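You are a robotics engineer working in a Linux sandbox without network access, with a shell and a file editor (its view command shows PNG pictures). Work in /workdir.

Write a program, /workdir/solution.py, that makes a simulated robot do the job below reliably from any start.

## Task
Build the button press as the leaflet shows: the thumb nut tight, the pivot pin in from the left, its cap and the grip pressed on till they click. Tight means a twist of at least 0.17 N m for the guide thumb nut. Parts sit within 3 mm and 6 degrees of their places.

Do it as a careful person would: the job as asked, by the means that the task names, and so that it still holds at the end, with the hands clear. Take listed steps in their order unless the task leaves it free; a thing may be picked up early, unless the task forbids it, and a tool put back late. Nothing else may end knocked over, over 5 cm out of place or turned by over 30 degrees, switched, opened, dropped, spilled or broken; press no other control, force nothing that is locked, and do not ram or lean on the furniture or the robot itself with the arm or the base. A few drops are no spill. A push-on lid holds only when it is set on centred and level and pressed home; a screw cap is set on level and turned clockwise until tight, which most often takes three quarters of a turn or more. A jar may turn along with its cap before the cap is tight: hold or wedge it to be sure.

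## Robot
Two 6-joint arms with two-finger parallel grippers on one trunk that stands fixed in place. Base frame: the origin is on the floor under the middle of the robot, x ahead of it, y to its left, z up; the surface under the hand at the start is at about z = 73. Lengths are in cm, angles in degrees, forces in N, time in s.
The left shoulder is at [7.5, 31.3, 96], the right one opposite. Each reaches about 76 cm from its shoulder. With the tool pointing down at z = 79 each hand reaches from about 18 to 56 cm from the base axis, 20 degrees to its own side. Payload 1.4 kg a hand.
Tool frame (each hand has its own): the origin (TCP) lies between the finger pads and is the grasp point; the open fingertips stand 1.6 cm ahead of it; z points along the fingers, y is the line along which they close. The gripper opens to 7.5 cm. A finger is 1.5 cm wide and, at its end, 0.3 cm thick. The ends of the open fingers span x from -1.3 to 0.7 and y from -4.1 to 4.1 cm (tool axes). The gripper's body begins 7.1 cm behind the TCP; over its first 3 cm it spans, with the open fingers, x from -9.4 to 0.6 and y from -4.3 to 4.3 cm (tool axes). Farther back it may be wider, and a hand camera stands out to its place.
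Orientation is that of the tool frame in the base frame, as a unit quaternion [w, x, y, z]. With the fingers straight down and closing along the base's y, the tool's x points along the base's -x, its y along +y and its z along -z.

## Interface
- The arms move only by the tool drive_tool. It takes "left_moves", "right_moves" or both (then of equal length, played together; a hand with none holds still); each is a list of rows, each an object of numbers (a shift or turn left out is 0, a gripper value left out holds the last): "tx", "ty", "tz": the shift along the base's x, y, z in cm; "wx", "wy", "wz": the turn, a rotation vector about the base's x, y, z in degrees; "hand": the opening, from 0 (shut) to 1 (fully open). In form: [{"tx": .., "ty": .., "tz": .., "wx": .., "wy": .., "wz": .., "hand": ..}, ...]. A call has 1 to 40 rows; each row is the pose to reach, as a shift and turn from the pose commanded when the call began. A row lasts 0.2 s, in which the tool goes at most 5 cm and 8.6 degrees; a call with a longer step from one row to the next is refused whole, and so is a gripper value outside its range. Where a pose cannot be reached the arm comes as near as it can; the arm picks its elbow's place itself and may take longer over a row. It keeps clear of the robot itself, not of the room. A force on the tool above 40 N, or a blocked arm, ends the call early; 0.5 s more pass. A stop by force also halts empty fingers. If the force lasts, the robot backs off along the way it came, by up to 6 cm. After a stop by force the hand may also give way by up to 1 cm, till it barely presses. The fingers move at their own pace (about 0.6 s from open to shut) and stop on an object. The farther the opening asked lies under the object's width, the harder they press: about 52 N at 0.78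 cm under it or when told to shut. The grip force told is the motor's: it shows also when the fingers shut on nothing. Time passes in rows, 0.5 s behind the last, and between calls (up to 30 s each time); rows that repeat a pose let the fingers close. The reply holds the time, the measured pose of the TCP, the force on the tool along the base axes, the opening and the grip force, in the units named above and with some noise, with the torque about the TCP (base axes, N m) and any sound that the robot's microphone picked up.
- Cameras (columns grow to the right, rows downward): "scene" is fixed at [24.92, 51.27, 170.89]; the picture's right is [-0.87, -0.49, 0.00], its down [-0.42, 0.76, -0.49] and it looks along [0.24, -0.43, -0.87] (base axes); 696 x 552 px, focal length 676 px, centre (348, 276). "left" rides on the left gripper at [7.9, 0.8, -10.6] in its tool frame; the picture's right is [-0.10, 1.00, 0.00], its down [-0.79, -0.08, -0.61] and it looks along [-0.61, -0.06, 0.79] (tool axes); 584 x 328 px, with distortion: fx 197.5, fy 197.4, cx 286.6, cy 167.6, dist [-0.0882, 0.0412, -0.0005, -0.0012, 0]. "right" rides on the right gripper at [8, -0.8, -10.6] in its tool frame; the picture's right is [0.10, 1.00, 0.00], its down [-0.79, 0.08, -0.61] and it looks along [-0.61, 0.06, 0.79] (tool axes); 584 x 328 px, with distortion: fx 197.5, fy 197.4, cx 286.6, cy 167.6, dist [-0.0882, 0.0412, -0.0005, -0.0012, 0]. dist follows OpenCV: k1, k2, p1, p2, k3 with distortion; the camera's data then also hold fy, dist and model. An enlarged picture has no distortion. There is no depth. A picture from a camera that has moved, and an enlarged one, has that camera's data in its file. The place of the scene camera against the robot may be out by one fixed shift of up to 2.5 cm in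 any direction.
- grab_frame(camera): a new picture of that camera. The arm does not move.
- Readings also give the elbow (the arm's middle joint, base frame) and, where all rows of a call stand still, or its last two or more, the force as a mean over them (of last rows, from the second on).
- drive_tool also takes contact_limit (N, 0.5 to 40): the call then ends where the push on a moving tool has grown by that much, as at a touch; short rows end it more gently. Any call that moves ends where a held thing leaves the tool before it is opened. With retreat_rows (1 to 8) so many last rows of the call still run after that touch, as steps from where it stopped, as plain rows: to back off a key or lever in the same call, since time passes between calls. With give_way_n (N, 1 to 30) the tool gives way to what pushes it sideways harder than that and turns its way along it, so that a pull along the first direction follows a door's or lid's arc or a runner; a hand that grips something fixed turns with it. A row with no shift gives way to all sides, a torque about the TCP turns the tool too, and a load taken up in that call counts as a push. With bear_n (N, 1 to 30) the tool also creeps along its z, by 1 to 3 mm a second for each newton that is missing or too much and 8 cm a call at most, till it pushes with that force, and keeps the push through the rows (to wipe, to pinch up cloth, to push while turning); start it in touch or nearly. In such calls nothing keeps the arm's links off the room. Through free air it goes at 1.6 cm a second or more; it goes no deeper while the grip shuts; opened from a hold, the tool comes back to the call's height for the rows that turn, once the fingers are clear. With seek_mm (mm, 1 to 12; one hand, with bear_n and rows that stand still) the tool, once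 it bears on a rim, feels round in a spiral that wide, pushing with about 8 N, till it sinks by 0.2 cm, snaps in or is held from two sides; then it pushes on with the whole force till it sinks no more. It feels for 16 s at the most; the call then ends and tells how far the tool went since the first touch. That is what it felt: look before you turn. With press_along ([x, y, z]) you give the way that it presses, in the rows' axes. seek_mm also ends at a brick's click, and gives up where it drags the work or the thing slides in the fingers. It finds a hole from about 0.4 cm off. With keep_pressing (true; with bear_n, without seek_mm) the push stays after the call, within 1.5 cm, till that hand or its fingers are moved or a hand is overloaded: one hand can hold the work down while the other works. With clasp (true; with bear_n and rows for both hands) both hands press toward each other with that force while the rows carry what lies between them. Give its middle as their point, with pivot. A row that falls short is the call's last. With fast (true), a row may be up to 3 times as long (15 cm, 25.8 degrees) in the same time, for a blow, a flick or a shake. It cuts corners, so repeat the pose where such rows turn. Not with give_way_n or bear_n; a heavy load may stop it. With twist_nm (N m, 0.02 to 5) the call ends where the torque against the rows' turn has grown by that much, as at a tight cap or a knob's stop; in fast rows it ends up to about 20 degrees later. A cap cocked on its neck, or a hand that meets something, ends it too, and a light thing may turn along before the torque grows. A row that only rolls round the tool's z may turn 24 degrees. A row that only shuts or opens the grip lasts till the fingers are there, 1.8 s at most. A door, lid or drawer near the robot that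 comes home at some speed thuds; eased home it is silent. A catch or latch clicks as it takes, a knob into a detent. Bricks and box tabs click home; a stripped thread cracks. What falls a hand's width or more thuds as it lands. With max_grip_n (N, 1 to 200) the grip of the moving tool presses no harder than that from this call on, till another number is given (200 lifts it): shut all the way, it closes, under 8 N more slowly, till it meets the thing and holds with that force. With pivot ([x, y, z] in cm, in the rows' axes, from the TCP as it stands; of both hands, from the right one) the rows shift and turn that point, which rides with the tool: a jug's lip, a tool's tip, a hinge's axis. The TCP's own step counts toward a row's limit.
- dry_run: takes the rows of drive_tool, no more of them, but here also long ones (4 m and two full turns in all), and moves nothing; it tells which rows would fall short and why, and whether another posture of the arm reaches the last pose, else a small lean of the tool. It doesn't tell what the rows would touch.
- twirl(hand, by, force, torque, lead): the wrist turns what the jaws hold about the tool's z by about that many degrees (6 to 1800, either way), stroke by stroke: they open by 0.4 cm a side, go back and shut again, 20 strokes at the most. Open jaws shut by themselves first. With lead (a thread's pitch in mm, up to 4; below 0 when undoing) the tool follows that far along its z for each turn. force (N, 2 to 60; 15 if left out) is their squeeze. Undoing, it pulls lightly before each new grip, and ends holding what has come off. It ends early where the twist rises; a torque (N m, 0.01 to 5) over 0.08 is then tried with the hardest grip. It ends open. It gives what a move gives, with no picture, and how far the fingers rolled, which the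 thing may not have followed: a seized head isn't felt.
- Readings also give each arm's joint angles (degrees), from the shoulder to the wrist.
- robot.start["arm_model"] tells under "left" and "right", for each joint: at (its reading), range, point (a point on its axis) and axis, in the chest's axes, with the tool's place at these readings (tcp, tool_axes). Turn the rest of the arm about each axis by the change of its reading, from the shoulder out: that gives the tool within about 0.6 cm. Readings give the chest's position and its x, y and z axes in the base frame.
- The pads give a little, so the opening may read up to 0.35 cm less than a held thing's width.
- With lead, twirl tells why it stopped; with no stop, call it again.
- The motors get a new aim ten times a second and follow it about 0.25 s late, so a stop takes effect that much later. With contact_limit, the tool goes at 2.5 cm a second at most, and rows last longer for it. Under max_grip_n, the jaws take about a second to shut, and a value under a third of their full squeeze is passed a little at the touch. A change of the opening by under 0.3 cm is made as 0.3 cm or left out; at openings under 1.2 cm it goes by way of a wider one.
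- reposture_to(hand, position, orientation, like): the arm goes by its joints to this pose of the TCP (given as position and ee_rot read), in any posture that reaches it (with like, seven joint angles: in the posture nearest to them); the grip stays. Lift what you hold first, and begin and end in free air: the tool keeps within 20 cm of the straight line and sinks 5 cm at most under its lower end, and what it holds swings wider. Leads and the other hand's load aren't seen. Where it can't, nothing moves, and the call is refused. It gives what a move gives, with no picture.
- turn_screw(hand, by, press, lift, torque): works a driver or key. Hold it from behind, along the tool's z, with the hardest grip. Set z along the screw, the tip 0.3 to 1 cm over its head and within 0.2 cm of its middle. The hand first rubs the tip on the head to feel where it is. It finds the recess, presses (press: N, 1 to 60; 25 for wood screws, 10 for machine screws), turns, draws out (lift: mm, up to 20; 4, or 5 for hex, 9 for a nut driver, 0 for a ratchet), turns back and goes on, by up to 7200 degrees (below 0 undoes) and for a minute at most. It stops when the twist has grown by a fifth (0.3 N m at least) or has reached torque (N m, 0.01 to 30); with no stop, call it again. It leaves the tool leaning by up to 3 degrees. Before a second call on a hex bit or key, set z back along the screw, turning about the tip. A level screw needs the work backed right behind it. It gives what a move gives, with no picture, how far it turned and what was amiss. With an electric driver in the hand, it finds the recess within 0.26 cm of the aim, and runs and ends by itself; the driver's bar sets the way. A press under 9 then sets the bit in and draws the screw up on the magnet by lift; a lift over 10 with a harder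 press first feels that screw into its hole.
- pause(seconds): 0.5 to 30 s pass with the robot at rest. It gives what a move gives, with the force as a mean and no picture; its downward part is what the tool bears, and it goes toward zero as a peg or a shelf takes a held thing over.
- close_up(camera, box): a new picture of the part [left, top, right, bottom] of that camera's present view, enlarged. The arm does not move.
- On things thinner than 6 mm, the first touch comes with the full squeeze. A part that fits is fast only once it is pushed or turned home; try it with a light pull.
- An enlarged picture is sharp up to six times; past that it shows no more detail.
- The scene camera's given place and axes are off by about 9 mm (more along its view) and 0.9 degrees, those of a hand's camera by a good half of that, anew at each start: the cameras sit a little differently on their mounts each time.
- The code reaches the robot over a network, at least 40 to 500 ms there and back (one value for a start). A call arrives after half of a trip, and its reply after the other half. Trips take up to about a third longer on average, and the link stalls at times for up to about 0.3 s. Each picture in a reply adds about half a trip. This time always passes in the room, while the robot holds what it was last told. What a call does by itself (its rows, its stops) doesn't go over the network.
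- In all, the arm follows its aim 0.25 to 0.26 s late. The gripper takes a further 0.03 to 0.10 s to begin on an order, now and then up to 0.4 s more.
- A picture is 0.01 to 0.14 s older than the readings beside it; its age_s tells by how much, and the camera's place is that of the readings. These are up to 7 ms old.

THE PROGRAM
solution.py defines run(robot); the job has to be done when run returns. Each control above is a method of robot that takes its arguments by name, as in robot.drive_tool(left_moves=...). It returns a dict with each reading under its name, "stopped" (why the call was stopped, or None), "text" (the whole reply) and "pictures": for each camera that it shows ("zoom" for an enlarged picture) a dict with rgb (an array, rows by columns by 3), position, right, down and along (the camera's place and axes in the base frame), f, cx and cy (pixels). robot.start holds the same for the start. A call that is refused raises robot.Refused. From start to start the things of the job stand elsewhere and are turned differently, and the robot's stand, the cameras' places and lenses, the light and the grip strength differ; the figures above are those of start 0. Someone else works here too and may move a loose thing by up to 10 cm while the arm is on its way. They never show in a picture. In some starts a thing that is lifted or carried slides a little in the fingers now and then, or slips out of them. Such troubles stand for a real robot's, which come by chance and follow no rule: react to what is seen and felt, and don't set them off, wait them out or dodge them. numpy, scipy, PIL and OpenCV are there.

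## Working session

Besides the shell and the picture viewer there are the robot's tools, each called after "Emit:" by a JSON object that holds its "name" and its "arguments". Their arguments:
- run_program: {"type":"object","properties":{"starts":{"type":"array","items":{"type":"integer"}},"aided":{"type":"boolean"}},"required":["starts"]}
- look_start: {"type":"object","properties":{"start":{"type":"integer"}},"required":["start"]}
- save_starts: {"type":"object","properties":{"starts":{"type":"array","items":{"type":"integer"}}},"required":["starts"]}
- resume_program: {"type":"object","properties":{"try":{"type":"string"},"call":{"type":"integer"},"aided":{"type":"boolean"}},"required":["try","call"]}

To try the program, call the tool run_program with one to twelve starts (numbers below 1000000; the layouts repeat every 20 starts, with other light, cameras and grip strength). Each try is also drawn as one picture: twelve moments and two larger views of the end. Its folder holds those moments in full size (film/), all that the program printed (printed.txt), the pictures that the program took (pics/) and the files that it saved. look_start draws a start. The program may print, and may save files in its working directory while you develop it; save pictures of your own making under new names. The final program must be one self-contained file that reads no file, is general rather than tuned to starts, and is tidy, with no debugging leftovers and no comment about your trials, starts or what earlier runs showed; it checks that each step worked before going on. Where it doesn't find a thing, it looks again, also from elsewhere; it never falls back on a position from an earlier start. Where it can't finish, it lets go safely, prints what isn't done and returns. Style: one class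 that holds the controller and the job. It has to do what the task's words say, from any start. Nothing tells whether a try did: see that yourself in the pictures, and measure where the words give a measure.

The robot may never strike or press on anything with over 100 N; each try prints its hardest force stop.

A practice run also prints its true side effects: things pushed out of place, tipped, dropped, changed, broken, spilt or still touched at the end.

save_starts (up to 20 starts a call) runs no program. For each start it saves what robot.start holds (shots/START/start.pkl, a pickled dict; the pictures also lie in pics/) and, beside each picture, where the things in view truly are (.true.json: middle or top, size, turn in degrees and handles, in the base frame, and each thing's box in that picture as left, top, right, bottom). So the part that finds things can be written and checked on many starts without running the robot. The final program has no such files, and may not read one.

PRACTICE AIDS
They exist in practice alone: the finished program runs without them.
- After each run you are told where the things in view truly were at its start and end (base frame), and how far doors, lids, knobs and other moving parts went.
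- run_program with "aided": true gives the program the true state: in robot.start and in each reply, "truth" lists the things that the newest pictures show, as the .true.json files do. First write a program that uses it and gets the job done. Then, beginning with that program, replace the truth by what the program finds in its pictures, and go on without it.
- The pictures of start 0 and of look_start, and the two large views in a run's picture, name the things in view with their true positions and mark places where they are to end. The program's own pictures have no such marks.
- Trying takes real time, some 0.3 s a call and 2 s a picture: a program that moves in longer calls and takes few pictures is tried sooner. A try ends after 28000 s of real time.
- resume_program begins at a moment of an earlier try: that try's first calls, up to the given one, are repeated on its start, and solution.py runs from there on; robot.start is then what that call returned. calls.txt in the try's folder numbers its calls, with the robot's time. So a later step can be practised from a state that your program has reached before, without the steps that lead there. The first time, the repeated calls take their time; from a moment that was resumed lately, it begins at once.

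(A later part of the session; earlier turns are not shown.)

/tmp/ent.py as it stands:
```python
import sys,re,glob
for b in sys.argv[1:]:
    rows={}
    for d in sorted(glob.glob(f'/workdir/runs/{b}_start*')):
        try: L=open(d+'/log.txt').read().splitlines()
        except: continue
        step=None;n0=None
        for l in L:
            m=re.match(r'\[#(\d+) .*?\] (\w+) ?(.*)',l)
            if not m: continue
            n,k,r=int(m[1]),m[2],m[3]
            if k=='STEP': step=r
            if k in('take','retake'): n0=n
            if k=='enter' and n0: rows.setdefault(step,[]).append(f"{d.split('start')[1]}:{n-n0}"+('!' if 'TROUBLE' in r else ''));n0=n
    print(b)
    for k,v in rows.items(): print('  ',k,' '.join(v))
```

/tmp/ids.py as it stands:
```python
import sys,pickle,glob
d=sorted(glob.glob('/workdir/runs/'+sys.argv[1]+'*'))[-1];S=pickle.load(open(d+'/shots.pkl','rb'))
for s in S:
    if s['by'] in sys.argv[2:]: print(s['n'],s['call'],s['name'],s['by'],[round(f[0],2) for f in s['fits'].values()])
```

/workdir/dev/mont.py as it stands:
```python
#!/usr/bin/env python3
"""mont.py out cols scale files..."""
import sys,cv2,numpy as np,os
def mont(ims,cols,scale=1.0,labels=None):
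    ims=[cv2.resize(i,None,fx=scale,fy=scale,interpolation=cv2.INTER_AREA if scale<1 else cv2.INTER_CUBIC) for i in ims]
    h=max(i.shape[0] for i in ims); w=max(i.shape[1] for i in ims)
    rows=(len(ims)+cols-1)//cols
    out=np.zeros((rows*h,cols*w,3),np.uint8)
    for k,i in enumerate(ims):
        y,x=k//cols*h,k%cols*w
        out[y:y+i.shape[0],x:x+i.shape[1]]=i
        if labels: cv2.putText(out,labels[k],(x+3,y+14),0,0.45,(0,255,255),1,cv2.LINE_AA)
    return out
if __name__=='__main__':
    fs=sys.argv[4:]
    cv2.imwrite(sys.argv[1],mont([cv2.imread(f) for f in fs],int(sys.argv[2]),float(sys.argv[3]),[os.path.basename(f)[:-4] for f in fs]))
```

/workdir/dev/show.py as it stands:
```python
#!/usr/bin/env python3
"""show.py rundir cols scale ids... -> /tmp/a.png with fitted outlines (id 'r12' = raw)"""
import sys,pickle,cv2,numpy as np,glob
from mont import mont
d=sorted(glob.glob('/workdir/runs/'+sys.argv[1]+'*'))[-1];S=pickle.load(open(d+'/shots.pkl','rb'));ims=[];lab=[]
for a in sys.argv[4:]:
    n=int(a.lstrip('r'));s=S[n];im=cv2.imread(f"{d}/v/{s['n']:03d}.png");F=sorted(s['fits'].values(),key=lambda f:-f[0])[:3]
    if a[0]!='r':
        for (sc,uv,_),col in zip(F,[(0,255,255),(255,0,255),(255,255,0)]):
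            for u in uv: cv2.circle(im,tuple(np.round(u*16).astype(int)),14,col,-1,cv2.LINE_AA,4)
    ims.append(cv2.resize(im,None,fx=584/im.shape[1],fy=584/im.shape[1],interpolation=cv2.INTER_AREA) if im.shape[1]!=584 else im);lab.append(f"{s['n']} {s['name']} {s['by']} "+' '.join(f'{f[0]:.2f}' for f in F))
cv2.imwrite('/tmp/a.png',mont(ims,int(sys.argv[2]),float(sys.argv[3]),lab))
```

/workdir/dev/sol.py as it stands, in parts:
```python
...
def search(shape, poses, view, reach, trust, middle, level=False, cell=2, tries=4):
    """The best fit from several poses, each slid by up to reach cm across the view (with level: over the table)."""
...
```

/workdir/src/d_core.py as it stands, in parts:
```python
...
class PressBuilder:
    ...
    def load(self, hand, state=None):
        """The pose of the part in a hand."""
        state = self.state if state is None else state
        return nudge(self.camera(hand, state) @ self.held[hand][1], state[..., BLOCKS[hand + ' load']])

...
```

```bash
cd /workdir; cp -r src /tmp/src_052; python /tmp/ent.py 048 052; grep -n "TROUBLE\|forget\|STEP\|plan\|take\|set_down" runs/052_start145/log.txt | cut -c1-200 | tail -70
```

```text
048
   die 103:29 110:79 112:34 121:22 124:51 126:20 128:28 133:59 134:90 138:50 139:111 87:22
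   guide 103:22 110:25! 110:206! 110:125 112:57 121:20 124:48 126:144! 126:20 128:71 133:155! 133:128 134:159! 134:155 138:23 139:12 87:17
   nut 103:15 110:87 112:50 121:28 124:19 126:16 128:21 133:32 134:21 138:21 139:12 87:19
   bush 103:18 110:17 112:11 121:12 124:15 126:12 128:29 133:14 134:18 138:49 139:32 87:18
   pin 103:20 110:15 112:21 121:40 124:21 126:17 128:22 133:21 134:29 138:18 139:21 87:21
   cap 103:46 110:43 112:49 121:36 124:54 124:29 124:32 124:34 124:27 124:31 124:40 124:26 124:31 126:40 128:32 133:41 134:34 138:44 139:33 87:31
052
   die 110:20 124:20 126:19 142:58 143:20 145:81 147:21 149:20 151:21 154:39 157:12 159:18
   guide 110:19 124:21 126:20 142:21 143:29 145:11 147:75 149:29 151:13 154:19 157:13 159:20
   nut 110:37 124:17 126:11 142:12 143:17 145:20 147:13 149:17 151:16 154:15 157:18 159:12
   bush 110:20 124:20 126:16 142:11 143:20 145:11 147:28 149:28 151:14 154:15 157:17 159:11
   pin 110:20 124:29 126:20 142:19 143:19 145:19 147:19 149:19 154:20 157:20 157:19 159:20 159:15
   cap 110:32 124:29 126:38 142:31 142:28 143:37 145:29 147:46 147:55 149:35 154:41 157:35 159:36
14:[#33 t=75 real=132 cpu=24] take_bearings TROUBLE the right camera does not see the frame
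31:[#83 t=177 real=327 cpu=52] take_bearings [] None
66:[#436 t=763 real=1383 cpu=434] forget ['block'] None
86:[#509 t=864 real=1523 cpu=474] forget ['block'] None
103:[#543 t=916 real=1610 cpu=499] plan lever right 0 w 1.6 skew 0 cost 0.1 (array([ 50.3 , -49.56]), array([0., 0., 1.]))
107:[#552 t=939 real=1625 cpu=500] take right lever True gap 1.6 [25. 45. 93. 43.  0. 60.]
109:[#558 t=950 real=1645 cpu=501] set_down ['right'] None
123:[#579 t=975 real=1704 cpu=519] plan die left 40 w 2.4 skew 0 cost 0.3 (array([57., 26.]), array([-0.,  0.,  1.]))
127:[#587 t=996 real=1716 cpu=520] take left die True gap 2.25 [-23.  56.  70.  17.  15.  18.]
129:[#593 t=1006 real=1726 cpu=520] set_down ['left'] None
142:[#612 t=1028 real=1772 cpu=535] forget ['die'] None
160:[#685 t=1142 real=1919 cpu=579] plan bush right 0 w 2.8 skew 0 cost 0.0 (array([ 51., -25.]), array([0., 0., 1.]))
167:[#701 t=1176 real=1935 cpu=580] take right bush True gap 2.65 [ 45.  47.  86.  48.   0. -95.]
169:[#702 t=1179 real=1938 cpu=580] forget ['bush'] None
171:[#702 t=1179 real=1938 cpu=580] set_down TROUBLE the bush slipped out of the right hand
186:[#802 t=1281 real=2103 cpu=636] plan bush left 100 w 2.8 skew 0 cost 0.6 (array([42.91, 15.53]), array([0. , 1. , 0.1]))
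192:[#817 t=1309 real=2121 cpu=637] take left bush True gap 2.65 [-38.  61.  60.  49.  16.  62.]
194:[#823 t=1323 real=2135 cpu=637] set_down ['left'] None
206:[#842 t=1346 real=2173 cpu=652] forget ['lever'] None
209:[#844 t=1346 real=2175 cpu=653] forget ['bush'] None
238:[#926 t=1472 real=2342 cpu=712] STEP die
239:[#926 t=1472 real=2343 cpu=712] plan die left 40 w 2.4 skew 0 cost 2.1 None
244:[#940 t=1502 real=2354 cpu=713] forget ['die'] None
245:[#940 t=1502 real=2354 cpu=713] take left die False gap 4.45 [ -23.   59.   79.   36.   42. -100.]
259:[#1015 t=1597 real=2488 cpu=771] plan die left 40 w 2.4 skew 0 cost 2.3 None
262:[#1017 t=1603 real=2492 cpu=771] take left die False gap 4.4 [-21.  15. 160. -23.  44.  52.]
276:[#1096 t=1701 real=2630 cpu=830] plan die left 65 w 2.4 skew 0 cost 4.6 (array([60.94, 35.97]), array([-0.,  1.,  0.]))
282:[#1110 t=1720 real=2640 cpu=831] take left die True gap 2.27 [  3.  56.  69.  46. -23. -67.]
284:[#1116 t=1733 real=2648 cpu=832] set_down ['left'] None
285:[#1116 t=1733 real=2649 cpu=832] plan die left 40 w 2.4 skew 0 cost 2.4 None
289:[#1127 t=1745 real=2656 cpu=833] take left die True gap 2.25 [-4. 52. 92. -1. 35. 37.]
351:[#1241 t=1913 real=2797 cpu=854] STEP guide
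352:[#1241 t=1913 real=2797 cpu=854] plan guide right 15 w 4.4 skew 0 cost 2.5 (array([ 53.99, -30.65]), array([-0.,  0.,  1.]))
355:[#1243 t=1925 real=2800 cpu=855] take right guide False gap 6.37 [ -1.  57.  62.  53. -14. -63.]
371:[#1294 t=2002 real=2886 cpu=898] plan guide right 10 w 4.4 skew 0 cost 3.2 None
376:[#1306 t=2017 real=2895 cpu=899] take right guide True gap 4.37 [ -4.  67.  55.  65.   9. -54.]
408:[#1351 t=2087 real=2967 cpu=917] STEP nut
409:[#1351 t=2087 real=2967 cpu=918] plan nut right 0 w 2.53 skew 0 cost 0.0 None
414:[#1363 t=2112 real=2976 cpu=918] take right nut True gap 2.39 [-13.  37. 108.  36.  -0. -97.]
457:[#1479 t=2512 real=3335 cpu=940] STEP bush
458:[#1479 t=2512 real=3335 cpu=940] plan bush left 70 w 2.8 skew 0 cost 0.8 None
464:[#1493 t=2538 real=3344 cpu=941] take left bush True gap 2.72 [-35.  40. 105.  35.  11. -92.]
466:[#1499 t=2552 real=3353 cpu=941] set_down ['left'] None
467:[#1499 t=2552 real=3353 cpu=941] plan bush left 75 w 2.8 skew 0 cost 0.9 None
471:[#1510 t=2563 real=3360 cpu=942] take left bush True gap 2.66 [-12.  60.  65.  60.  -7.  16.]
502:[#1559 t=2645 real=3445 cpu=962] STEP spring
503:[#1559 t=2645 real=3446 cpu=963] plan spring left 35 w 2.2 skew 0 cost 0.2 None
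505:[#1561 t=2656 real=3448 cpu=963] forget ['spring'] None
506:[#1561 t=2656 real=3448 cpu=963] take left spring False gap 4.03 [ -4.  13. 148. -16.  -4.  -5.]
519:[#1606 t=2745 real=3544 cpu=1014] plan spring left 30 w 2.2 skew 0 cost 0.2 None
523:[#1614 t=2758 real=3552 cpu=1015] take left spring True gap 2.11 [ -2.  17. 143.  -4.  20.  38.]
558:[#1673 t=2846 real=3641 cpu=1045] STEP ram
559:[#1673 t=2846 real=3641 cpu=1045] plan ram left 45 w 2.6 skew 0 cost 0.4 None
563:[#1684 t=2865 real=3649 cpu=1046] take left ram True gap 2.51 [  6.  13. 133. -11.  -4.  -5.]
634:[#1803 t=3002 real=3802 cpu=1085] STEP lever
635:[#1803 t=3002 real=3802 cpu=1085] plan lever right 30 w 1.6 skew 0 cost 0.3 None
639:[#1813 t=3018 real=3812 cpu=1086] take right lever True gap 1.6 [-36.  54.  78.  45.  30.  79.]
681:[#1892 t=3130 real=3965 cpu=1112] STEP pin
682:[#1892 t=3130 real=3965 cpu=1113] plan pin left 35 w 2.02 skew 0 cost 0.4 None
687:[#1904 t=3149 real=3975 cpu=1113] take left pin True gap 1.85 [-14.  53.  66.  26.   2.   3.]
721:[#1957 t=3226 real=4075 cpu=1130] STEP cap
722:[#1957 t=3226 real=4075 cpu=1130] plan cap right 20 w 2.02 skew 0 cost 0.2 None
726:[#1965 t=3241 real=4082 cpu=1131] take right cap True gap 1.89 [  1.  18. 140.   1.  -1.  -1.]
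755:[#2019 t=3338 real=4227 cpu=1146] STEP grip
756:[#2019 t=3338 real=4228 cpu=1146] plan grip right 80 w 2.18 skew 0 cost 1.8 None
761:[#2030 t=3353 real=4237 cpu=1147] take right grip True gap 2.11 [-21.  42.  99.  44.   1. -10.]
763:[#2031 t=3356 real=4240 cpu=1147] forget ['grip'] None
765:[#2031 t=3356 real=4240 cpu=1147] TROUBLE grip the grip slipped out of the right hand
```

```bash
cd /workdir; cat src/e_find.py
```

```text
    # ------------------------------------------------------------ finding things

    def overviews(self, near=None):
        """Whole views of the table: the scene camera's first, then the hands' of what has been seen the least."""
        area = WORK_AREA + Z
        unseen = np.ones(len(area)) if near is None else np.exp(-nearest(area, near) / 12)
        view = self.look('scene')
        for _ in range(8):
            yield view
            solids = self.cover(view['name'], [*self.loose, *([] if view['name'] == 'scene' else ['arms'])])['solids']
            unseen = unseen * np.where(self.open_to(view, area, solids), .03, 1)
            solids, choices = self.cover('scene', [*self.loose, *self.seated, 'arms'])['solids'], []
            for point in self.random.choice(area, 14, p=unseen / unseen.sum()):
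                hand = 'left' if point[1] > self.random.normal() * 12 else 'right'
                for q in self.viewpoints(hand, point, (28, 42), 300, ['arm'])[:6]:
                    guess = dict(self.lens_of(hand), camera=forward(hand, q) @ self.mount(hand))
                    choices.append((unseen @ self.open_to(guess, area, solids), hand, q))
            if choices:
                _, hand, q = max(choices, key=lambda choice: choice[0])
                self.clear_of(hand, q)
                self.travel(hand, q, FULL_GAP)
                view = self.look(hand)

    def lens_of(self, name):
        lens = self.lens[name]
        return dict(name=name, f=lens['f'], centre=np.array([lens['cx'], lens['cy']]), size=np.array(lens['rgb'].shape[1::-1]))

    @staticmethod
    def open_to(view, points, solids):
        """Which points a view shows well."""
        eye = view['camera'][:3, 3]
        good = in_view(view, points, 25) & (np.linalg.norm(points - eye, axis=1) < view['f'] / 4.2)
        if view['name'] in SIDE:
            good &= project(view, points)[:, 1] < .62 * view['size'][1]
        good[good] = ~hidden(points[good], eye, solids, 1.5)
        return good

    def patches(self, view, tint, height):
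        """The middles of the largest patches of a tint that a view shows, taken to be that high over the table."""
        mask = cv2.morphologyEx(np.uint8(tints(view['rgb'], view['white'])[tint]), cv2.MORPH_OPEN, np.ones((5, 5)))
        _, _, stats, middles = cv2.connectedComponentsWithStats(mask)
        points = on_level(view, middles[1 + np.argsort(-stats[1:, 4])], self.level() + height)
        return points[on_table(points)]

    def spot_frame(self, view):
        """The frame's pose as a view shows it and a closer view of it, or None."""
        view = self.covered(view, 'frame', *self.seated)
        for centre in self.patches(view, 'green', 9)[:2]:
            poses = pose(turn(2, np.arange(0, 360, 8)), centre - 9 * Z) @ shift(-1.5, -5.5, 0)
            match = search(FRAME_SHAPE, poses, view, 5, trust_of(1, 1, .1, .5, .5, 6), (0, 4, 8), True, tries=8)
            near = self.covered(self.look(view['name'], apply(match.pose, (1, 4, 10)), 18), 'frame', *self.seated)
            match = search(FRAME_SHAPE, [match.pose], near, 1, trust_of(1, 1, .3, 1, 1, 4), (0, 4, 8), True, 3)
            if match.score > LIKELY and match.count > 200:
                return match.pose, near

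    def find_frame(self):
        for view in self.overviews():
            T, near = self.spot_frame(view) or (None, None)
            if T is None:
                continue
            if self.frame_anchor is None:
                self.frame_anchor = pose(turn(2, heading(T[:3, 0])), [*T[:2, 3], TABLE])
            else:
                self.unsettle_frame(2, 5, T)
            if self.see_frame(near, 2.):
                return
        raise Trouble('the frame is nowhere to be seen')

    def fixtures_in(self, view):
        """The large things beyond the work that a view shows, such as the leaflet's stand, as tall boxes."""
        xs, ys = np.arange(58., 96), np.arange(-84., 84)
        grid = np.stack([*np.meshgrid(xs, ys), np.full((len(ys), len(xs)), self.level())], -1)
        busy = cv2.remap(clutter(view, .5 * scale_of(view)), np.float32(project(view, grid)), None, cv2.INTER_LINEAR) > BUSY
        busy &= ~hidden(grid.reshape(-1, 3), view['camera'][:3, 3], self.cover(view['name'])['solids'], 2.).reshape(busy.shape)
        busy = cv2.morphologyEx(np.uint8(busy), cv2.MORPH_CLOSE, np.ones((3, 3)))
        _, labels, stats, _ = cv2.connectedComponentsWithStats(cv2.morphologyEx(busy, cv2.MORPH_OPEN, np.ones((4, 4))))
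        strips = ((stats[:, 4] > 140)[labels] & (labels > 0)).reshape(-1, 6, len(xs)).any(1)
        fronts = grey_opening(np.where(strips.any(1), xs[strips.argmax(1)], 120), 3)
        return [box_of((x - 1, 130), (y - 1.5, y + 6.5), (TABLE, TABLE + 27)) for x, y in zip(fronts, ys[::6]) if x < 120]

    def see_surroundings(self):
        """Finds the table's front edge and the large things on it."""
        view, edge = self.covered(self.look('scene')), join(wire([(0, -60, 0), (0, 45, 0)], 1.))
        lines = [fit(edge, shift(x, 0, self.level()), view, trust_of(1, .01, .01, .01, .01, 1), (3, 2, 1)) for x in range(18, 33)]
        self.front = max([18] + [line.pose[0, 3] for line in lines if line.score > .4])
        self.fixtures = self.fixtures_in(view)

    def hints(self, view, near):
        """Points at which a view shows something small that is not known yet: the plainest first, or the nearest to some points."""
        view, scale = self.covered(view, *([] if near is None else ['frame'])), scale_of(view)
        busy = clutter(view, .7 * scale)
        peaks = np.argwhere((busy == cv2.dilate(busy, np.ones((int(2.5 * scale) | 1,) * 2))) & (busy > BUSY))
        points = on_level(view, peaks[:, ::-1], self.level() + 1)
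        depth = -distance(points, self.fixtures_in(view))
        rank = -busy[tuple(peaks.T)] if near is None else nearest(points, near) / 100
        order = np.argsort((depth > 0) + rank)
        sharp = np.linalg.norm(points - view['camera'][:3, 3], axis=1) < view['f'] / 3.6
        points = points[order][(on_table(points, 0 if near is None else 6) & (depth < 7) & sharp & (points[:, 0] > self.front))[order]]
        return points[~hidden(points, view['camera'][:3, 3], view['cover']['solids'], .5)]

    def ground(self, view, point):
        """The height of what a thing rests on where a view shows the point."""
        for x, y, (_, top) in (ARM, PLATE, WOOD):
            local = apply(inverse(self.frame()), on_level(view, project(view, point), self.level() + top + 1))
            if x[0] < local[0] < x[1] and y[0] < local[1] < y[1]:
                return self.level() + top
        return self.level()

    def match_at(self, name, view, point, rests):
        """The worth and the pose of the best match of a part that rests in one of these ways where a view shows the point."""
        part, middle, fits = PARTS[name], middle_of(name), []
        for rest in rests:
            centre = on_level(view, project(view, point), apply(rest, middle)[2])
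            yaws = [0] if is_round(name, rest) else np.arange(0, 180 if name == 'block' else 360, 12 - size_of(name) // 3)
            poses = shift(centre * [1, 1, 0]) @ pose(turn(2, yaws)) @ rest
            trust = level_trust(rest, 1, .01 if len(yaws) == 1 else 8)
            match = search(part.shape, poses, view, .5 * size_of(name) + 1, trust, middle, True, 3, 3 if len(yaws) == 1 else 6)
            matches = [match] + [search(part.shape, [swung(match.pose, core_of(name).mean(0), half + a) for a in (0, -4, 4)], view,
                                        1.5, trust, middle, True) for half in (0, 180) if len(yaws) > 1 and match.score > .3]
            fits += [(self.worth(name, match, view) * self.credit(name, match, view), levelled(rest, match.pose)) for match in matches]
        return max(fits, key=lambda found: found[0])

    def credit(self, name, match, view):
        """How far a new match is believed: less if much of it is hidden, if it stands in a pattern or borrows the frame's edges."""
        part, T = PARTS[name], match.pose
        if match.score < .3:
            return 0.
        whole = len(outline(part.shape, T, dict(view, cover=NOTHING), -999))
        if name in IN_BLOCK and T[2, 2] > .9:
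            return min(1, 2 * match.count / whole)
        crowd = crowding(view, apply(T, corners_of(part.boxes)), self.level())
        borrowed = shared_edges(view, part.shape, T, FRAME_SHAPE, self.frame())
        return min(1, 1.25 * match.count / whole) * min(1, 1.15 - 2.5 * crowd) * min(1, 1.1 - borrowed)

    def worth(self, name, match, view):
        """A match's score: less if its colour is wrong or it sticks in the frame, more for the coil, which never fits closely."""
        core = apply(match.pose, core_of(name))
        tint = max(tint_share(view, core, TINT.get(name, 'grey')), .5 * tint_share(view, core, 'grey') * (name == 'cap'))
        inside = distance(apply(match.pose, [box.pose[:3, 3] for box in PARTS[name].boxes] + [(0, -15, 1)] * (name == 'lever')),
                          boxes_at(self.frame(), FRAME_BOXES)).min() < 0
        return match.score * min(1, tint / .6, match.count / 40, 1 - .5 * inside) * (1.25 if name == 'spring' else 1)

    def identify(self, camera, points, rests, on_frame=False):
        """Looks closely at points and takes note of the things there; rests tells how each that is sought may rest."""
        eye, found = self.camera(camera)[:3, 3], []
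        for point in points:
            sure = {name: T for name, (worth, T) in self.sort_out(found).items() if worth > SURE}
            if len(sure) == len(rests):
                break
            if any(hidden(point[None], eye, moved(T, PARTS[name].shape)['solids'], .6)[0] for name, T in sure.items()):
                continue
            near = self.covered(self.look(camera, point, 12 if {'lever', 'block'} & set(rests) - set(sure) else 8))
            column, row = project(near, point).astype(int)
            reach = int(3.5 * near['f'] / np.linalg.norm(point - eye))
            shown = tints(near['rgb'][max(row - reach, 0):row + reach, max(column - reach, 0):column + reach], near['white'])
            ground = shift(0, 0, self.ground(near, point) if on_frame else self.level())
            found += [(*self.match_at(name, near, point, ground @ rests[name]), name) for name in rests
                      if shown[TINT.get(name, 'grey')].sum() > .02 * reach ** 2]
        for name, (worth, self.loose[name]) in self.sort_out(found).items():
            if name != 'block' and (on_frame or camera in SIDE or worth < .55):
                self.unsure.append(name)
                self.faint.add(name)

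    def sort_out(self, found):
        """Of matches (worth, pose, name), the best likely one of each thing such that no two overlap."""
        chosen, taken = {}, [box for name, T in self.loose.items() if name != 'block' for box in boxes_at(T, PARTS[name].boxes)]
        for worth, T, name in sorted(found, key=lambda entry: -entry[0] * size_of(entry[2]) ** .15):
            refuted = any(other == name and np.linalg.norm(point - T[:3, 3]) < 1.5 for other, point in self.refuted)
            if worth > LIKELY and name not in chosen and not refuted and T[0, 3] > self.front and distance(apply(T, core_of(name)), taken).min() > .1:
                chosen[name] = worth, T
                taken += boxes_at(T, PARTS[name].boxes)
        return chosen

    def missing(self):
        known = [*self.loose, *self.seated, *(name for name, _ in self.held.values())]
        return [name for name in PARTS if name not in known]

    def whereabouts(self, any_way):
        """Where the missing things were last seen, if they may lie in any way."""
        return [self.last_seen.get(name, WORK_AREA.mean(0)) for name in self.missing()] if any_way else None

    def seek(self, view, near=None):
        """Takes note of the missing things that a view shows: as they are laid out, or lying in any way near some points."""
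        camera, eye = view['name'], view['camera'][:3, 3]
        if 'block' in self.missing():
            points = self.patches(view, 'yellow', 2)
            points = points[~hidden(points, eye, self.cover(camera)['solids'], .5)]
            self.identify(camera, points[:5], dict(block=RESTS['block'][:1]))
        standing = {name: [shift(0, 0, rise)] for name, rise in IN_BLOCK.items() if name in self.missing()}
        if standing and 'block' in self.loose:
            holes = apply(self.loose['block'], BLOCK_HOLES)
            self.identify(camera, holes[in_view(view, holes)], standing)
        rests = {name: RESTS[name][:1 if near is None else None] for name in self.missing()
                 if name != 'block' and (near is not None or name not in IN_BLOCK)}
        if rests:
            self.identify(camera, self.hints(view, near)[:20 + 3 * len(rests)], rests, near is not None)

    def shows(self, view, name):
        """Whether a loose thing's place is open to a view."""
        points = apply(self.loose[name], core_of(name))
        points = points[points[:, 2] >= np.median(points[:, 2])]
        solids = self.cover(view['name'], [name, 'block', *IN_BLOCK])['solids']
        return (in_view(view, points, 10) & ~hidden(points, view['camera'][:3, 3], solids, .8)).mean() > .8

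    def glance(self, view):
        """Checks the loose things that a view shows, and forgets those that are gone."""
        for name in [name for name in self.loose if self.shows(view, name)]:
            T = self.loose[name]
            seen = self.see_loose(name, T, self.look(view['name'], apply(T, middle_of(name)), 3 + .6 * size_of(name)), 1.5)
            if seen is not None:
                self.loose[name] = levelled(T, seen)
            elif name not in self.faint:
                self.forget(name)

    def forget(self, name):
        """Takes note that a thing is not where it was."""
        self.last_seen[name] = apply(self.place_of(name), middle_of(name))
        self.held = {hand: load for hand, load in self.held.items() if load[0] != name}
        self.fast.discard(name)
        self.focus_on(None)
        for places in (self.loose, self.seated):
            places.pop(name, None)

    def refute(self, name):
        """Takes note that what looked like a part is something else."""
        self.refuted.append((name, self.loose.pop(name)[:3, 3]))

    def doubt(self, name):
        """Has a loose part looked for anew; not at the same place, if it was never plainly seen there."""
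        (self.refute if name in self.faint else self.forget)(name)

    def check_frame(self):
        """Makes sure of the frame's place, and finds it anew if it has been moved."""
        if not self.see_frame(self.look('scene', apply(self.frame(), (1, 4, 10)), 18), 2.):
            self.find_frame()

    def survey(self):
        """Makes sure of the places of the frame and of all loose things."""
        self.park_both()
        self.check_frame()
        self.glance(self.look('scene'))
        for name in set(self.missing()) & set(self.last_seen) & self.tried:
            if np.linalg.norm(self.last_seen[name] - apply(self.frame() @ PARTS[name].seat, middle_of(name))) < 5:
                self.seated[name] = PARTS[name].seat
                with suppress(Lost):
                    self.see_seated(name)
                self.park_both()
        for any_way in (False, True)[set(self.missing()) <= set(self.last_seen):]:
            for view in self.overviews(self.whereabouts(any_way)) if self.missing() else ():
                self.seek(view, self.whereabouts(any_way))
                if view['name'] == 'scene' and not any_way and set(self.missing()) & set(ALIKE):
                    self.unsure += [name for name in ALIKE if name in self.loose and name not in self.unsure]
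                while self.unsure:
                    self.inspect_loose(self.unsure.pop(), any_way)
                if not self.missing():
                    break
        self.refuted = []
        if self.missing():
            raise Trouble(f'the {self.missing()[0]} is nowhere to be seen')

    def view_from_near(self, point, marks, without=()):
        """Puts a hand where its camera sees a point, and most marks, obliquely from near; returns the hand."""
        solids, choices = self.cover('scene', [*without, 'arms'])['solids'], []
        for distances, hand in product(((17, 32), (30, 48)), SIDE):
            for q in self.viewpoints(hand, point, distances, 700, ['arm'])[:50] if len(choices) < 20 or distances[0] < 20 else ():
                eye = (forward(hand, q) @ self.mount(hand))[:3, 3]
                cost = 4 * hidden(marks, eye, solids, .4).mean() + abs(angle(eye - point, Z) - 50) / 50 + np.linalg.norm(eye - point) / 20
                choices.append((cost + np.abs(q - self.joints(hand)).max() / 200 + self.random.random() / 5, hand, q))
        if not choices:
            raise Trouble('there is no room to look from near')
        _, hand, q = min(choices, key=lambda choice: choice[0])
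        self.clear_of(hand, q)
        self.travel(hand, q, FULL_GAP)
        return hand

    def inspect_loose(self, name, any_way):
        """Makes sure from near that a part is there, that it is not a missing one of like size, and which way up it lies."""
        T = self.loose[name]
        point = apply(T, middle_of(name))
        try:
            hand = self.view_from_near(point, apply(T, core_of(name))[-32:], [name, 'block'])
        except Trouble:
            return self.refute(name)
        view = self.covered(self.look(hand, point, 3.5 + .6 * size_of(name)), name)
        ground = shift(0, 0, self.ground(view, point))
        rests = {other: list(ground @ RESTS[other][:None if any_way else 1]) for other in ALIKE
                 if other in self.missing() and name in ALIKE}
        as_found = [shift(point * [-1, -1, 0]) @ T] * (not any_way or name in IN_BLOCK)
        rests[name] = as_found + list(ground @ RESTS[name]) * any_way
        worth, seen, best = max(((*self.match_at(other, view, point, rests[other]), other) for other in rests), key=lambda found: found[0])
        if worth < LIKELY or best != name:
            self.refute(name)
        if worth > LIKELY:
            self.loose[best] = seen
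```

```bash
cd /workdir; sed -n 1,135p runs/052_start145/log.txt | cut -c1-230
```

```text
   v5 right frame ok 0.56 [ 4.57 -0.97  0.   -0.    0.    1.19]
[#9 t=19 real=38 cpu=9] find_frame [] None
   v8 right frame FAILED 0.28 [0. 0. 0. 0. 0. 0.]
   v9 right frame FAILED 0.23 [0. 0. 0. 0. 0. 0.]
   v10 right frame FAILED 0.31 [0. 0. 0. 0. 0. 0.]
   v11 right frame FAILED 0.27 [0. 0. 0. 0. 0. 0.]
   v12 right frame FAILED 0.29 [0. 0. 0. 0. 0. 0.]
   v13 right frame FAILED 0.29 [0. 0. 0. 0. 0. 0.]
   v14 right frame FAILED 0.26 [0. 0. 0. 0. 0. 0.]
   v15 right frame FAILED 0.27 [0. 0. 0. 0. 0. 0.]
   v16 right frame FAILED 0.25 [0. 0. 0. 0. 0. 0.]
   v17 right frame FAILED 0.24 [0. 0. 0. 0. 0. 0.]
   v18 right frame FAILED 0.30 [0. 0. 0. 0. 0. 0.]
[#33 t=75 real=132 cpu=24] take_bearings TROUBLE the right camera does not see the frame
[#33 t=75 real=132 cpu=24] recover [Trouble('the right camera does not see the frame')] None
   v24 right frame ok 0.65 [ 0.13 -0.03 -0.04  0.   -0.01  0.12]
[#42 t=92 real=177 cpu=31] find_frame [] None
   v27 right frame ok 0.67 [-0.23  0.37 -0.01  0.01  0.01  1.24]
   v28 right frame ok 0.64 [ 0.09  0.19 -0.   -0.   -0.    0.13]
   v29 right frame ok 0.57 [-0.11  0.09 -0.13  0.05 -0.01 -0.01]
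   v30 right frame ok 0.63 [ 0.08 -0.02 -0.01  0.04  0.08 -0.18]
   v31 right frame ok 0.64 [-0.01  0.   -0.04 -0.03  0.05  0.01]
   v33 left frame ok 0.67 [-0.14  0.21  0.02  0.   -0.    0.25]
   v34 left frame ok 0.60 [ 0.01 -0.09 -0.03 -0.03  0.02 -0.  ]
   v35 left frame ok 0.63 [ 0.    0.01 -0.04 -0.03  0.02 -0.03]
   v36 left frame ok 0.59 [-0.   -0.07 -0.03 -0.05  0.1  -0.07]
   v37 left frame ok 0.65 [-0.01  0.01 -0.02 -0.02  0.03  0.01]
   v38 scene frame FAILED 0.22 [0. 0. 0. 0. 0. 0.]
   v49 right frame ok 0.60 [-0.    0.23 -0.06 -0.02  0.06  0.05]
[#83 t=177 real=327 cpu=52] find_frame [] None
[#83 t=177 real=327 cpu=52] take_bearings [] None
   v51 scene frame FAILED 0.25 [0. 0. 0. 0. 0. 0.]
   v60 right frame ok 0.64 [ 0.08 -0.    0.    0.    0.   -0.01]
[#98 t=204 real=392 cpu=63] find_frame [] None
[#131 t=259 real=589 cpu=105] refute ['spring'] None
[#131 t=259 real=589 cpu=105] inspect_loose ['spring'] None
[#133 t=263 real=592 cpu=105] refute ['nut'] None
[#133 t=263 real=592 cpu=105] inspect_loose ['nut'] None
[#135 t=266 real=595 cpu=106] refute ['cap'] None
[#135 t=266 real=595 cpu=106] inspect_loose ['cap'] None
[#137 t=269 real=597 cpu=106] refute ['grip'] None
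[#137 t=269 real=597 cpu=106] inspect_loose ['grip'] None
[#139 t=272 real=600 cpu=107] refute ['guide'] None
[#139 t=272 real=600 cpu=107] inspect_loose ['guide'] None
[#141 t=274 real=603 cpu=107] refute ['lever'] None
[#141 t=274 real=603 cpu=107] inspect_loose ['lever'] None
[#168 t=317 real=693 cpu=140] inspect_loose ['guide'] None
[#170 t=319 real=696 cpu=140] inspect_loose ['nut'] None
[#172 t=323 real=700 cpu=141] inspect_loose ['lever'] None
[#174 t=326 real=702 cpu=142] inspect_loose ['cap'] None
[#176 t=329 real=706 cpu=143] inspect_loose ['grip'] None
[#199 t=350 real=737 cpu=150] inspect_loose ['ram'] None
[#202 t=358 real=743 cpu=151] inspect_loose ['bush'] None
[#204 t=361 real=746 cpu=151] inspect_loose ['pin'] None
[#234 t=381 real=785 cpu=159] inspect_loose ['die'] None
[#421 t=742 real=1343 cpu=418] recover [Trouble('the spring is nowhere to be seen')] None
   v349 scene frame FAILED 0.21 [0. 0. 0. 0. 0. 0.]
   v354 right frame ok 0.53 [-1.39  0.75 -0.   -0.01  0.01 -1.53]
[#429 t=763 real=1374 cpu=432] find_frame [] None
   v356 grip loose 0.16 None
   v357 cap loose 0.13 None
   v358 lever loose 0.17 None
   v359 nut loose 0.10 None
   v360 guide loose 0.39 [ 3.56 -3.71 -0.  ]
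   v361 block loose 0.24 None
[#436 t=763 real=1383 cpu=434] forget ['block'] None
   v362 pin loose 0.13 None
   v363 bush loose 0.09 None
   v364 ram loose 0.19 None
   v365 die loose 0.10 None
[#479 t=813 real=1448 cpu=452] survey 51 pics; sought ['spring'] errors {'guide': 5.2, 'spring': 6.3} frame [ 65.52  -9.52 165.77] ([63.6, -10.0], -15.0, 0)
   v400 scene frame FAILED 0.25 [0. 0. 0. 0. 0. 0.]
   v410 right frame ok 0.51 [ 0.6  -0.2  -0.01  0.02  0.02  0.87]
[#497 t=864 real=1505 cpu=470] find_frame [] None
   v412 grip loose 0.16 None
   v413 cap loose 0.10 None
   v414 lever loose 0.23 None
   v415 nut loose 0.12 None
   v416 guide loose 0.42 [ 0.7  -1.45 -0.  ]
   v417 pin loose 0.15 None
   v418 bush loose 0.09 None
   v419 ram loose 0.19 None
   v420 die loose 0.11 None
   v421 spring loose 0.48 [ 0.25 -0.45  0.06]
   v422 block loose 0.25 None
[#509 t=864 real=1523 cpu=474] forget ['block'] None
[#519 t=885 real=1544 cpu=480] survey 32 pics; sought [] errors {'guide': 6.7, 'spring': 6.8, 'block': 21.8} frame [68.26 -9.94 75.69] ([63.6, -10.0], -15.0, 0)
[#520 t=885 real=1547 cpu=480] CHECKPOINT ready call 520
   v433 scene frame FAILED 0.18 [0. 0. 0. 0. 0. 0.]
   v440 right frame ok 0.61 [ 0.04  0.11 -0.01 -0.01  0.01  0.06]
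[#532 t=916 real=1590 cpu=495] find_frame [] None
   v442 grip loose 0.15 None
   v443 cap loose 0.13 None
   v444 lever loose 0.21 None
   v445 nut loose 0.13 None
   v446 guide loose 0.42 [-0.28  0.58  0.  ]
   v447 pin loose 0.12 None
   v448 bush loose 0.09 None
   v449 ram loose 0.19 None
   v450 die loose 0.10 None
   v451 spring loose 0.47 [-0.26  0.48  0.08]
[#543 t=916 real=1608 cpu=498] survey 19 pics; sought [] errors {'guide': 6.1, 'spring': 6.3, 'block': 21.8} frame [ 63.49  -9.78 -14.25] ([63.6, -10.0], -15.0, 0)
[#543 t=916 real=1610 cpu=499] plan lever right 0 w 1.6 skew 0 cost 0.1 (array([ 50.3 , -49.56]), array([0., 0., 1.]))
   v452 lever loose 0.68 [0.12 0.16 0.06]
   v453 lever loose 0.67 [ 0.07 -0.14  0.1 ]
   v454 right held False 0.87 [0.25 0.06 0.01] [ 0.03 -0.12 -0.1 ]
[#552 t=939 real=1625 cpu=500] take right lever True gap 1.6 [25. 45. 93. 43.  0. 60.]
   v455 right held False 0.82 [ 0.11 -0.   -0.  ] [ 0.06 -0.01 -0.13]
[#558 t=950 real=1645 cpu=501] set_down ['right'] None
   v456 scene frame FAILED 0.21 [0. 0. 0. 0. 0. 0.]
   v463 right frame ok 0.63 [ 0.17  0.06  0.02 -0.    0.   -0.  ]
[#569 t=975 real=1687 cpu=517] find_frame [] None
   v465 grip loose 0.15 None
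   v466 cap loose 0.11 None
   v467 nut loose 0.06 None
   v468 guide loose 0.43 [ 0.02 -0.04  0.01]
   v469 pin loose 0.12 None
   v470 bush loose 0.10 None
   v471 ram loose 0.19 None
   v472 die loose 0.10 None
   v473 spring loose 0.48 [ 0.24 -0.46  0.08]
[#579 t=975 real=1704 cpu=519] survey 18 pics; sought [] errors {'guide': 6.1, 'spring': 6.8, 'block': 21.8} frame [ 63.65  -9.62 -14.3 ] ([63.6, -10.0], -15.0, 0)
[#579 t=975 real=1704 cpu=519] plan die left 40 w 2.4 skew 0 cost 0.3 (array([57., 26.]), array([-0.,  0.,  1.]))
   v474 die loose 0.50 [-0.23  0.04 -0.18]
   v475 die loose 0.48 [ 0.04 -0.01  0.08]
   v476 left held True 0.60 [ 0.01 -0.01  0.  ] [-0.09  0.04 -0.05]
[#587 t=996 real=1716 cpu=520] take left die True gap 2.25 [-23.  56.  70.  17.  15.  18.]
   v477 left held True 0.49 [-0.02  0.06 -0.06] [ 0.03 -0.12 -0.03]
[#593 t=1006 real=1726 cpu=520] set_down ['left'] None
   v478 scene frame FAILED 0.20 [0. 0. 0. 0. 0. 0.]
   v483 right frame ok 0.63 [-0.05  0.11 -0.   -0.    0.01  0.01]
[#602 t=1028 real=1758 cpu=532] find_frame [] None
   v485 grip loose 0.15 None
   v486 cap loose 0.12 None
   v487 nut loose 0.09 None
```

View /workdir/runs/052_start145/film.png

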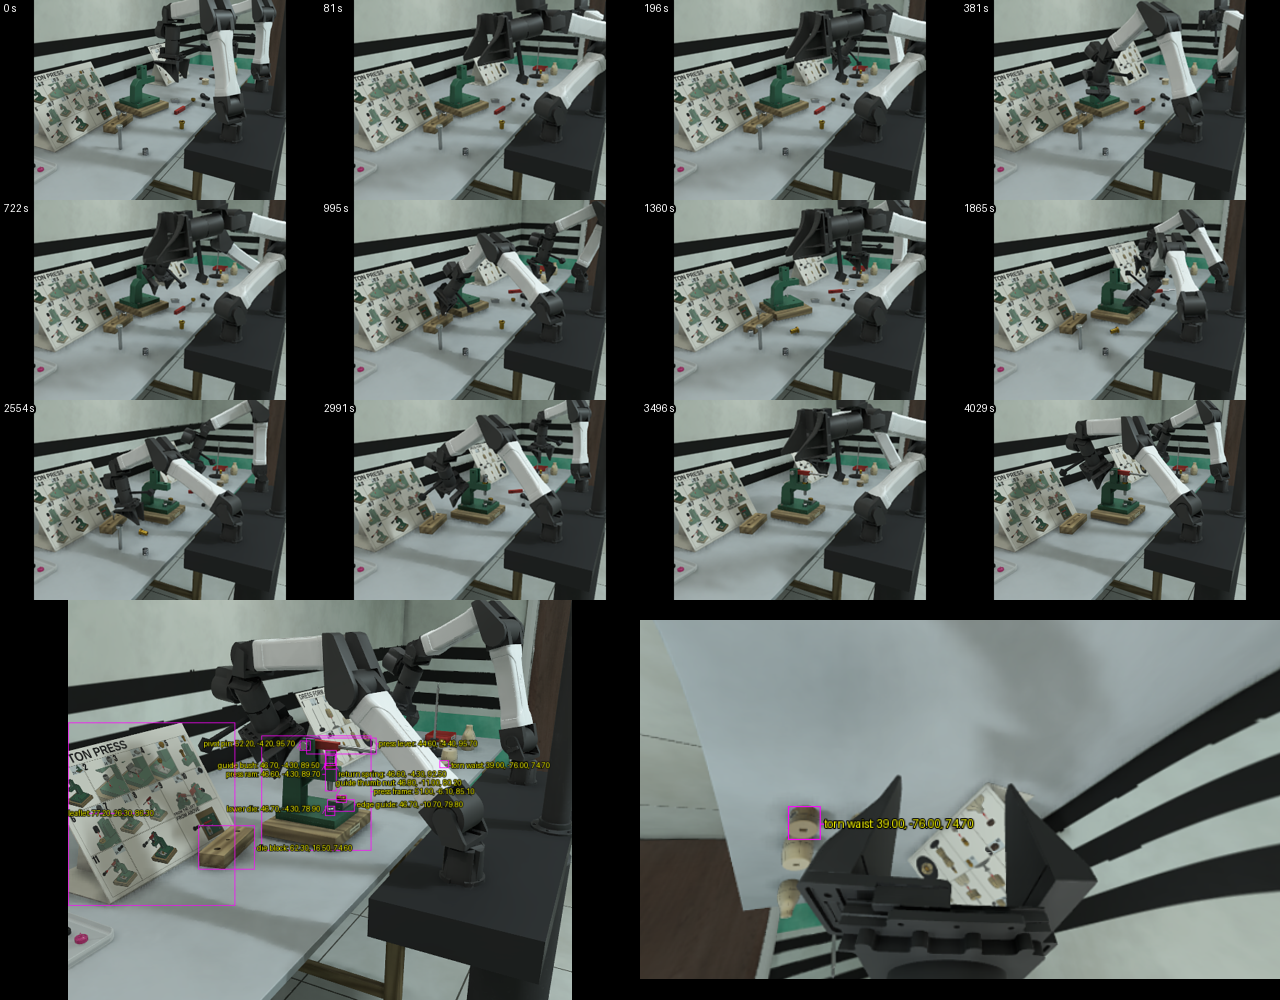

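```bash
cd /workdir/dev; python show.py 052_start145 3 0.62 0 1 2 5 8 38 && echo ok; python /tmp/ids.py 052_start145 find_frame spot_frame | head -5
```

```text
ok
1 4 scene spot_frame [0.25]
2 5 scene spot_frame [0.17]
4 8 right spot_frame [0.2]
5 9 right spot_frame [0.56]
20 36 scene spot_frame [0.25]
```

View /tmp/a.png

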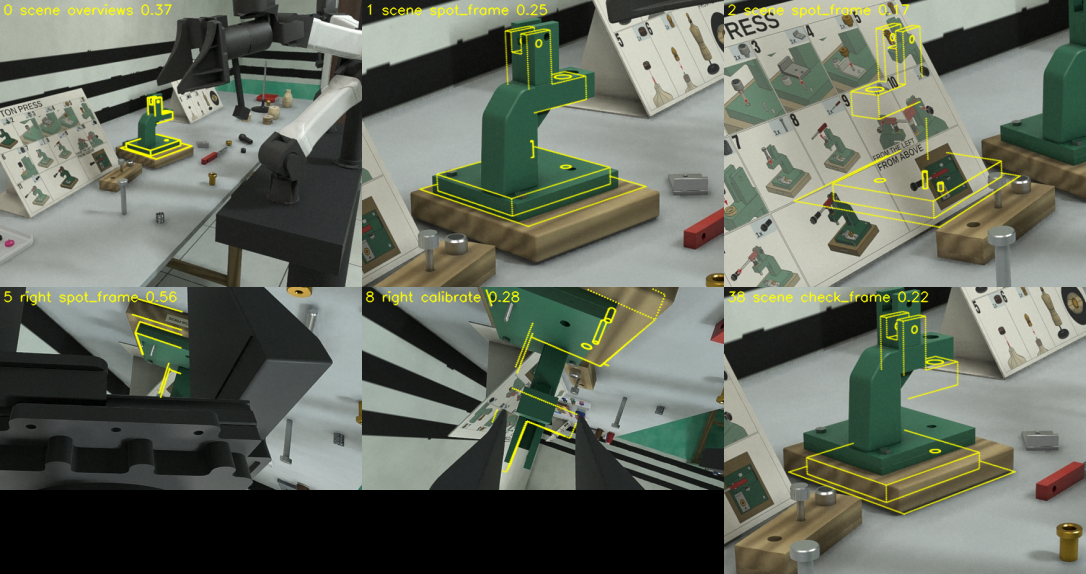

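```bash
cd /workdir; cat > /tmp/cams.py <<'EOF'
import glob,json,re,numpy as np,pickle,os
seen={}
for f in glob.glob('/workdir/runs/*/pics/000_scene.json')+glob.glob('/workdir/shots/*/pics/000_scene.json'):
    n=int(re.search(r'(?:start|shots/)(\d+)',f)[1]);seen[n]=f
for n in sorted(seen):
    j=json.load(open(seen[n]));a=np.array(j['along'])
    print(n,np.round(j['position']).astype(int),'el',round(np.degrees(np.arcsin(-a[2]))),'f',round(j['f']),end=' | ')
EOF
ls runs/052_start145 runs/052_start145/pics | head -20; ls shots | wc -l; python /tmp/cams.py
```

```text
runs/052_start145:
calls.txt
cp
film
film.png
log.txt
pics
printed.txt
shots.pkl
solution.py
v

runs/052_start145/pics:
000_left.json
000_left.png
000_right.json
000_right.png
000_scene.json
000_scene.png
004_zoom.json
20
0 [ 25  51 171] el 60 f 676 | 1 [ 22  85 179] el 47 f 758 | 2 [ 19  54 167] el 58 f 570 | 3 [ 12 -17 183] el 70 f 619 | 4 [ 18   7 186] el 77 f 591 | 5 [  2 -31 209] el 67 f 720 | 6 [-10  51 197] el 55 f 758 | 7 [ 25 -20 182] el 72 f 585 | 8 [ -7 117 205] el 45 f 758 | 9 [ 31  60 157] el 50 f 599 | 10 [ 15 113 154] el 30 f 758 | 11 [ 33  73 153] el 42 f 636 | 12 [ -6  32 165] el 48 f 683 | 13 [-10  87 224] el 52 f 758 | 14 [  2  16 214] el 70 f 758 | 15 [ 16  46 167] el 52 f 748 | 16 [ 18 -80 140] el 41 f 555 | 17 [ 11  94 168] el 38 f 758 | 18 [-49  84 203] el 43 f 758 | 19 [ 21 -22 179] el 73 f 556 | 21 [ 24  12 182] el 77 f 530 | 22 [ 26  95 181] el 45 f 758 | 25 [ 15 -86 112] el 19 f 657 | 26 [ 13 -80 142] el 41 f 598 | 27 [ 24 -63 165] el 54 f 601 | 28 [  7 -41 167] el 52 f 721 | 30 [ 45  82 142] el 37 f 619 | 33 [ 14 -69 148] el 46 f 621 | 34 [ 25  32 172] el 60 f 688 | 36 [  0  54 196] el 57 f 758 | 37 [ 34  46 171] el 60 f 661 | 39 [ 20  45 168] el 58 f 704 | 40 [ 39 -94 180] el 47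 f 758 | 42 [ 28 109 163] el 36 f 758 | 43 [ -5 -25 213] el 67 f 758 | 48 [-13 111 130] el 21 f 758 | 52 [ 40 -86 148] el 45 f 529 | 55 [ 25 -66 163] el 58 f 529 | 61 [ 33  62 162] el 50 f 726 | 64 [ 28 -71 160] el 50 f 635 | 66 [  5  45 164] el 52 f 562 | 67 [ 34  -7 185] el 81 f 553 | 69 [ -4  51 199] el 60 f 747 | 71 [ 47  83 139] el 35 f 622 | 73 [ -6 -75 116] el 21 f 670 | 74 [  14 -104  140] el 33 f 726 | 77 [  8  -4 183] el 73 f 583 | 79 [  8 -49 163] el 50 f 758 | 81 [ 41  58 166] el 54 f 682 | 82 [ 30  68 159] el 48 f 651 | 84 [ 24  64 162] el 47 f 758 | 86 [ -5 -15 213] el 69 f 758 | 87 [ 16  48 166] el 52 f 684 | 88 [  8   9 214] el 73 f 754 | 89 [ 21  64 150] el 44 f 592 | 93 [-25  91 214] el 47 f 758 | 94 [-10  42 197] el 57 f 758 | 99 [ 24 -13 182] el 76 f 595 | 100 [ 47 -69 153] el 48 f 549 | 102 [ -4  67 194] el 52 f 758 | 103 [ 19  44 163] el 56 f 711 | 105 [ 16 -67 155] el 48 f 569 | 110 [ 46  81 144] el 39 f 609 | 111 [ 33  76 149] el 40 f 628 | 112 [ 51 -90 142] el 41 f 542 | 115 [ 31  53 167] el 52 f 722 | 116 [ 17 -75 150] el 47 f 543 | 117 [ 46  70 145] el 40 f 641 | 121 [ 44  73 153] el 44 f 726 | 124 [ 26 -64 166] el 54 f 647 | 126 [ 19 -12 185] el 76 f 588 | 128 [  0  88 170] el 43 f 758 | 133 [ 32  72 145] el 39 f 562 | 134 [-51  73 204] el 43 f 758 | 138 [ 24 -99 173] el 44 f 758 | 139 [  4 -33 208] el 66 f 758 | 142 [ 32  75 150] el 42 f 644 | 143 [ 11 -32 181] el 70 f 541 | 145 [-10 110 125] el 17 f 758 | 147 [ 31 -74 157] el 49 f 624 | 149 [ -1 -16 215] el 68 f 758 | 151 [ 37  77 148] el 40 f 627 | 154 [  4  46 200] el 59 f 758 | 157 [  7  46 164] el 54 f 622 | 159 [  2  36 164] el 57 f 638 | 
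```

```bash
cd /workdir; sed -n 1,18p runs/052_start124/log.txt | cut -c1-200; cat dev/off.py; cat dev/views.py; cd dev; python show.py 052_start124 3 0.62 0 1 3 4 5 6
```

```text
   v1 scene frame ok 0.56 [ 0.64  0.69  0.01 -0.    0.    0.04]
[#4 t=8 real=13 cpu=4] find_frame [] None
   v4 right frame ok 0.65 [-0.18  1.36 -0.    0.01  0.    0.07]
   v5 right frame ok 0.62 [ 0.2  -0.07 -0.29 -0.04 -0.02 -0.37]
   v6 right frame FAILED 0.10 [0. 0. 0. 0. 0. 0.]
   v7 right frame FAILED 0.11 [0. 0. 0. 0. 0. 0.]
   v8 right frame FAILED 0.11 [0. 0. 0. 0. 0. 0.]
   v9 right frame FAILED 0.10 [0. 0. 0. 0. 0. 0.]
   v10 right frame FAILED 0.17 [0. 0. 0. 0. 0. 0.]
   v11 right frame FAILED 0.13 [0. 0. 0. 0. 0. 0.]
   v12 right frame FAILED 0.16 [0. 0. 0. 0. 0. 0.]
   v13 right frame FAILED 0.20 [0. 0. 0. 0. 0. 0.]
   v14 right frame FAILED 0.16 [0. 0. 0. 0. 0. 0.]
[#28 t=64 real=77 cpu=15] take_bearings TROUBLE the right camera does not see the frame
[#28 t=64 real=77 cpu=15] recover [Trouble('the right camera does not see the frame')] None
   v16 scene frame ok 0.58 [ 0.47  0.56  0.01 -0.    0.   -0.01]
[#31 t=69 real=92 cpu=19] find_frame [] None
   v19 right frame ok 0.64 [-0.04  1.22  0.01  0.01 -0.    0.06]
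"""offline builder from saved starts (true layout)"""
import sys,pickle,json,time,glob
__name0=__name__
G={'__name__':'offline'}
exec(open('/workdir/dev/sol.py').read()+'\n'+open('/workdir/dev/spy.py').read(),G)
globals().update({k:v for k,v in G.items() if not k.startswith('__')})
from lay import truth
class Fake:
    Refused=Exception
    def __init__(s,n): s.start=pickle.load(open(f'/workdir/shots/{n}/start.pkl','rb'))
def make(n):
    s=Spy(Fake(n));s.robot.truth={k:dict(v,centre=v.get('centre',v.get('middle'))) for k,v in truth(n).items()}
    s.frame_anchor=s.true_frame();s.true_parts()
    if 'block' not in s.loose: a,b=s.loose['pin'][:3,3],s.loose['die'][:3,3];s.loose['block']=pose(turn(2,heading(b-a)),[*a[:2],73])
    for h in SIDE: s.read[h]=np.array([50.*SIDE[h],-55,135,45,0,0])
    return s
def at(x,y,yaw): return pose(turn(2,yaw),[x,y,73])@shift(-FRAME_MIDDLE)
def load(run,tag):
    d=sorted(glob.glob('/workdir/runs/'+run+'*'))[-1];f=Fake(0);f.start['pictures']=pickle.load(open(f'{d}/cp/{tag}.pkl','rb'))['lens'];s=Spy(f);s.restore(f'{d}/cp/{tag}.pkl');return s
from off import *
def shot(run,n,cache={}):
    d=sorted(glob.glob('/workdir/runs/'+run+'*'))[-1]
    if d not in cache: cache[d]=pickle.load(open(d+'/shots.pkl','rb'))
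    s=cache[d][n];rgb=cv2.imread(f'{d}/v/{n:03d}.png')[...,::-1].copy()
    v=make_view(dict(rgb=rgb,f=s['f'],cx=s['centre'][0]+.5,cy=s['centre'][1]+.5),s['camera']);v['name']=s['name'];return v,s
def draw(v,shape,T,text=''):
    im=np.ascontiguousarray(v['rgb'][...,::-1]);im=np.uint8(255*(im/255.)**.75)
    for u in project(v,apply(T,outline(shape,T,v)[:,:3])): cv2.circle(im,tuple(np.round(u*16).astype(int)),12,(0,255,255),-1,cv2.LINE_AA,4)
    cv2.putText(im,text,(4,20),0,.6,(0,0,255),2);return im
```

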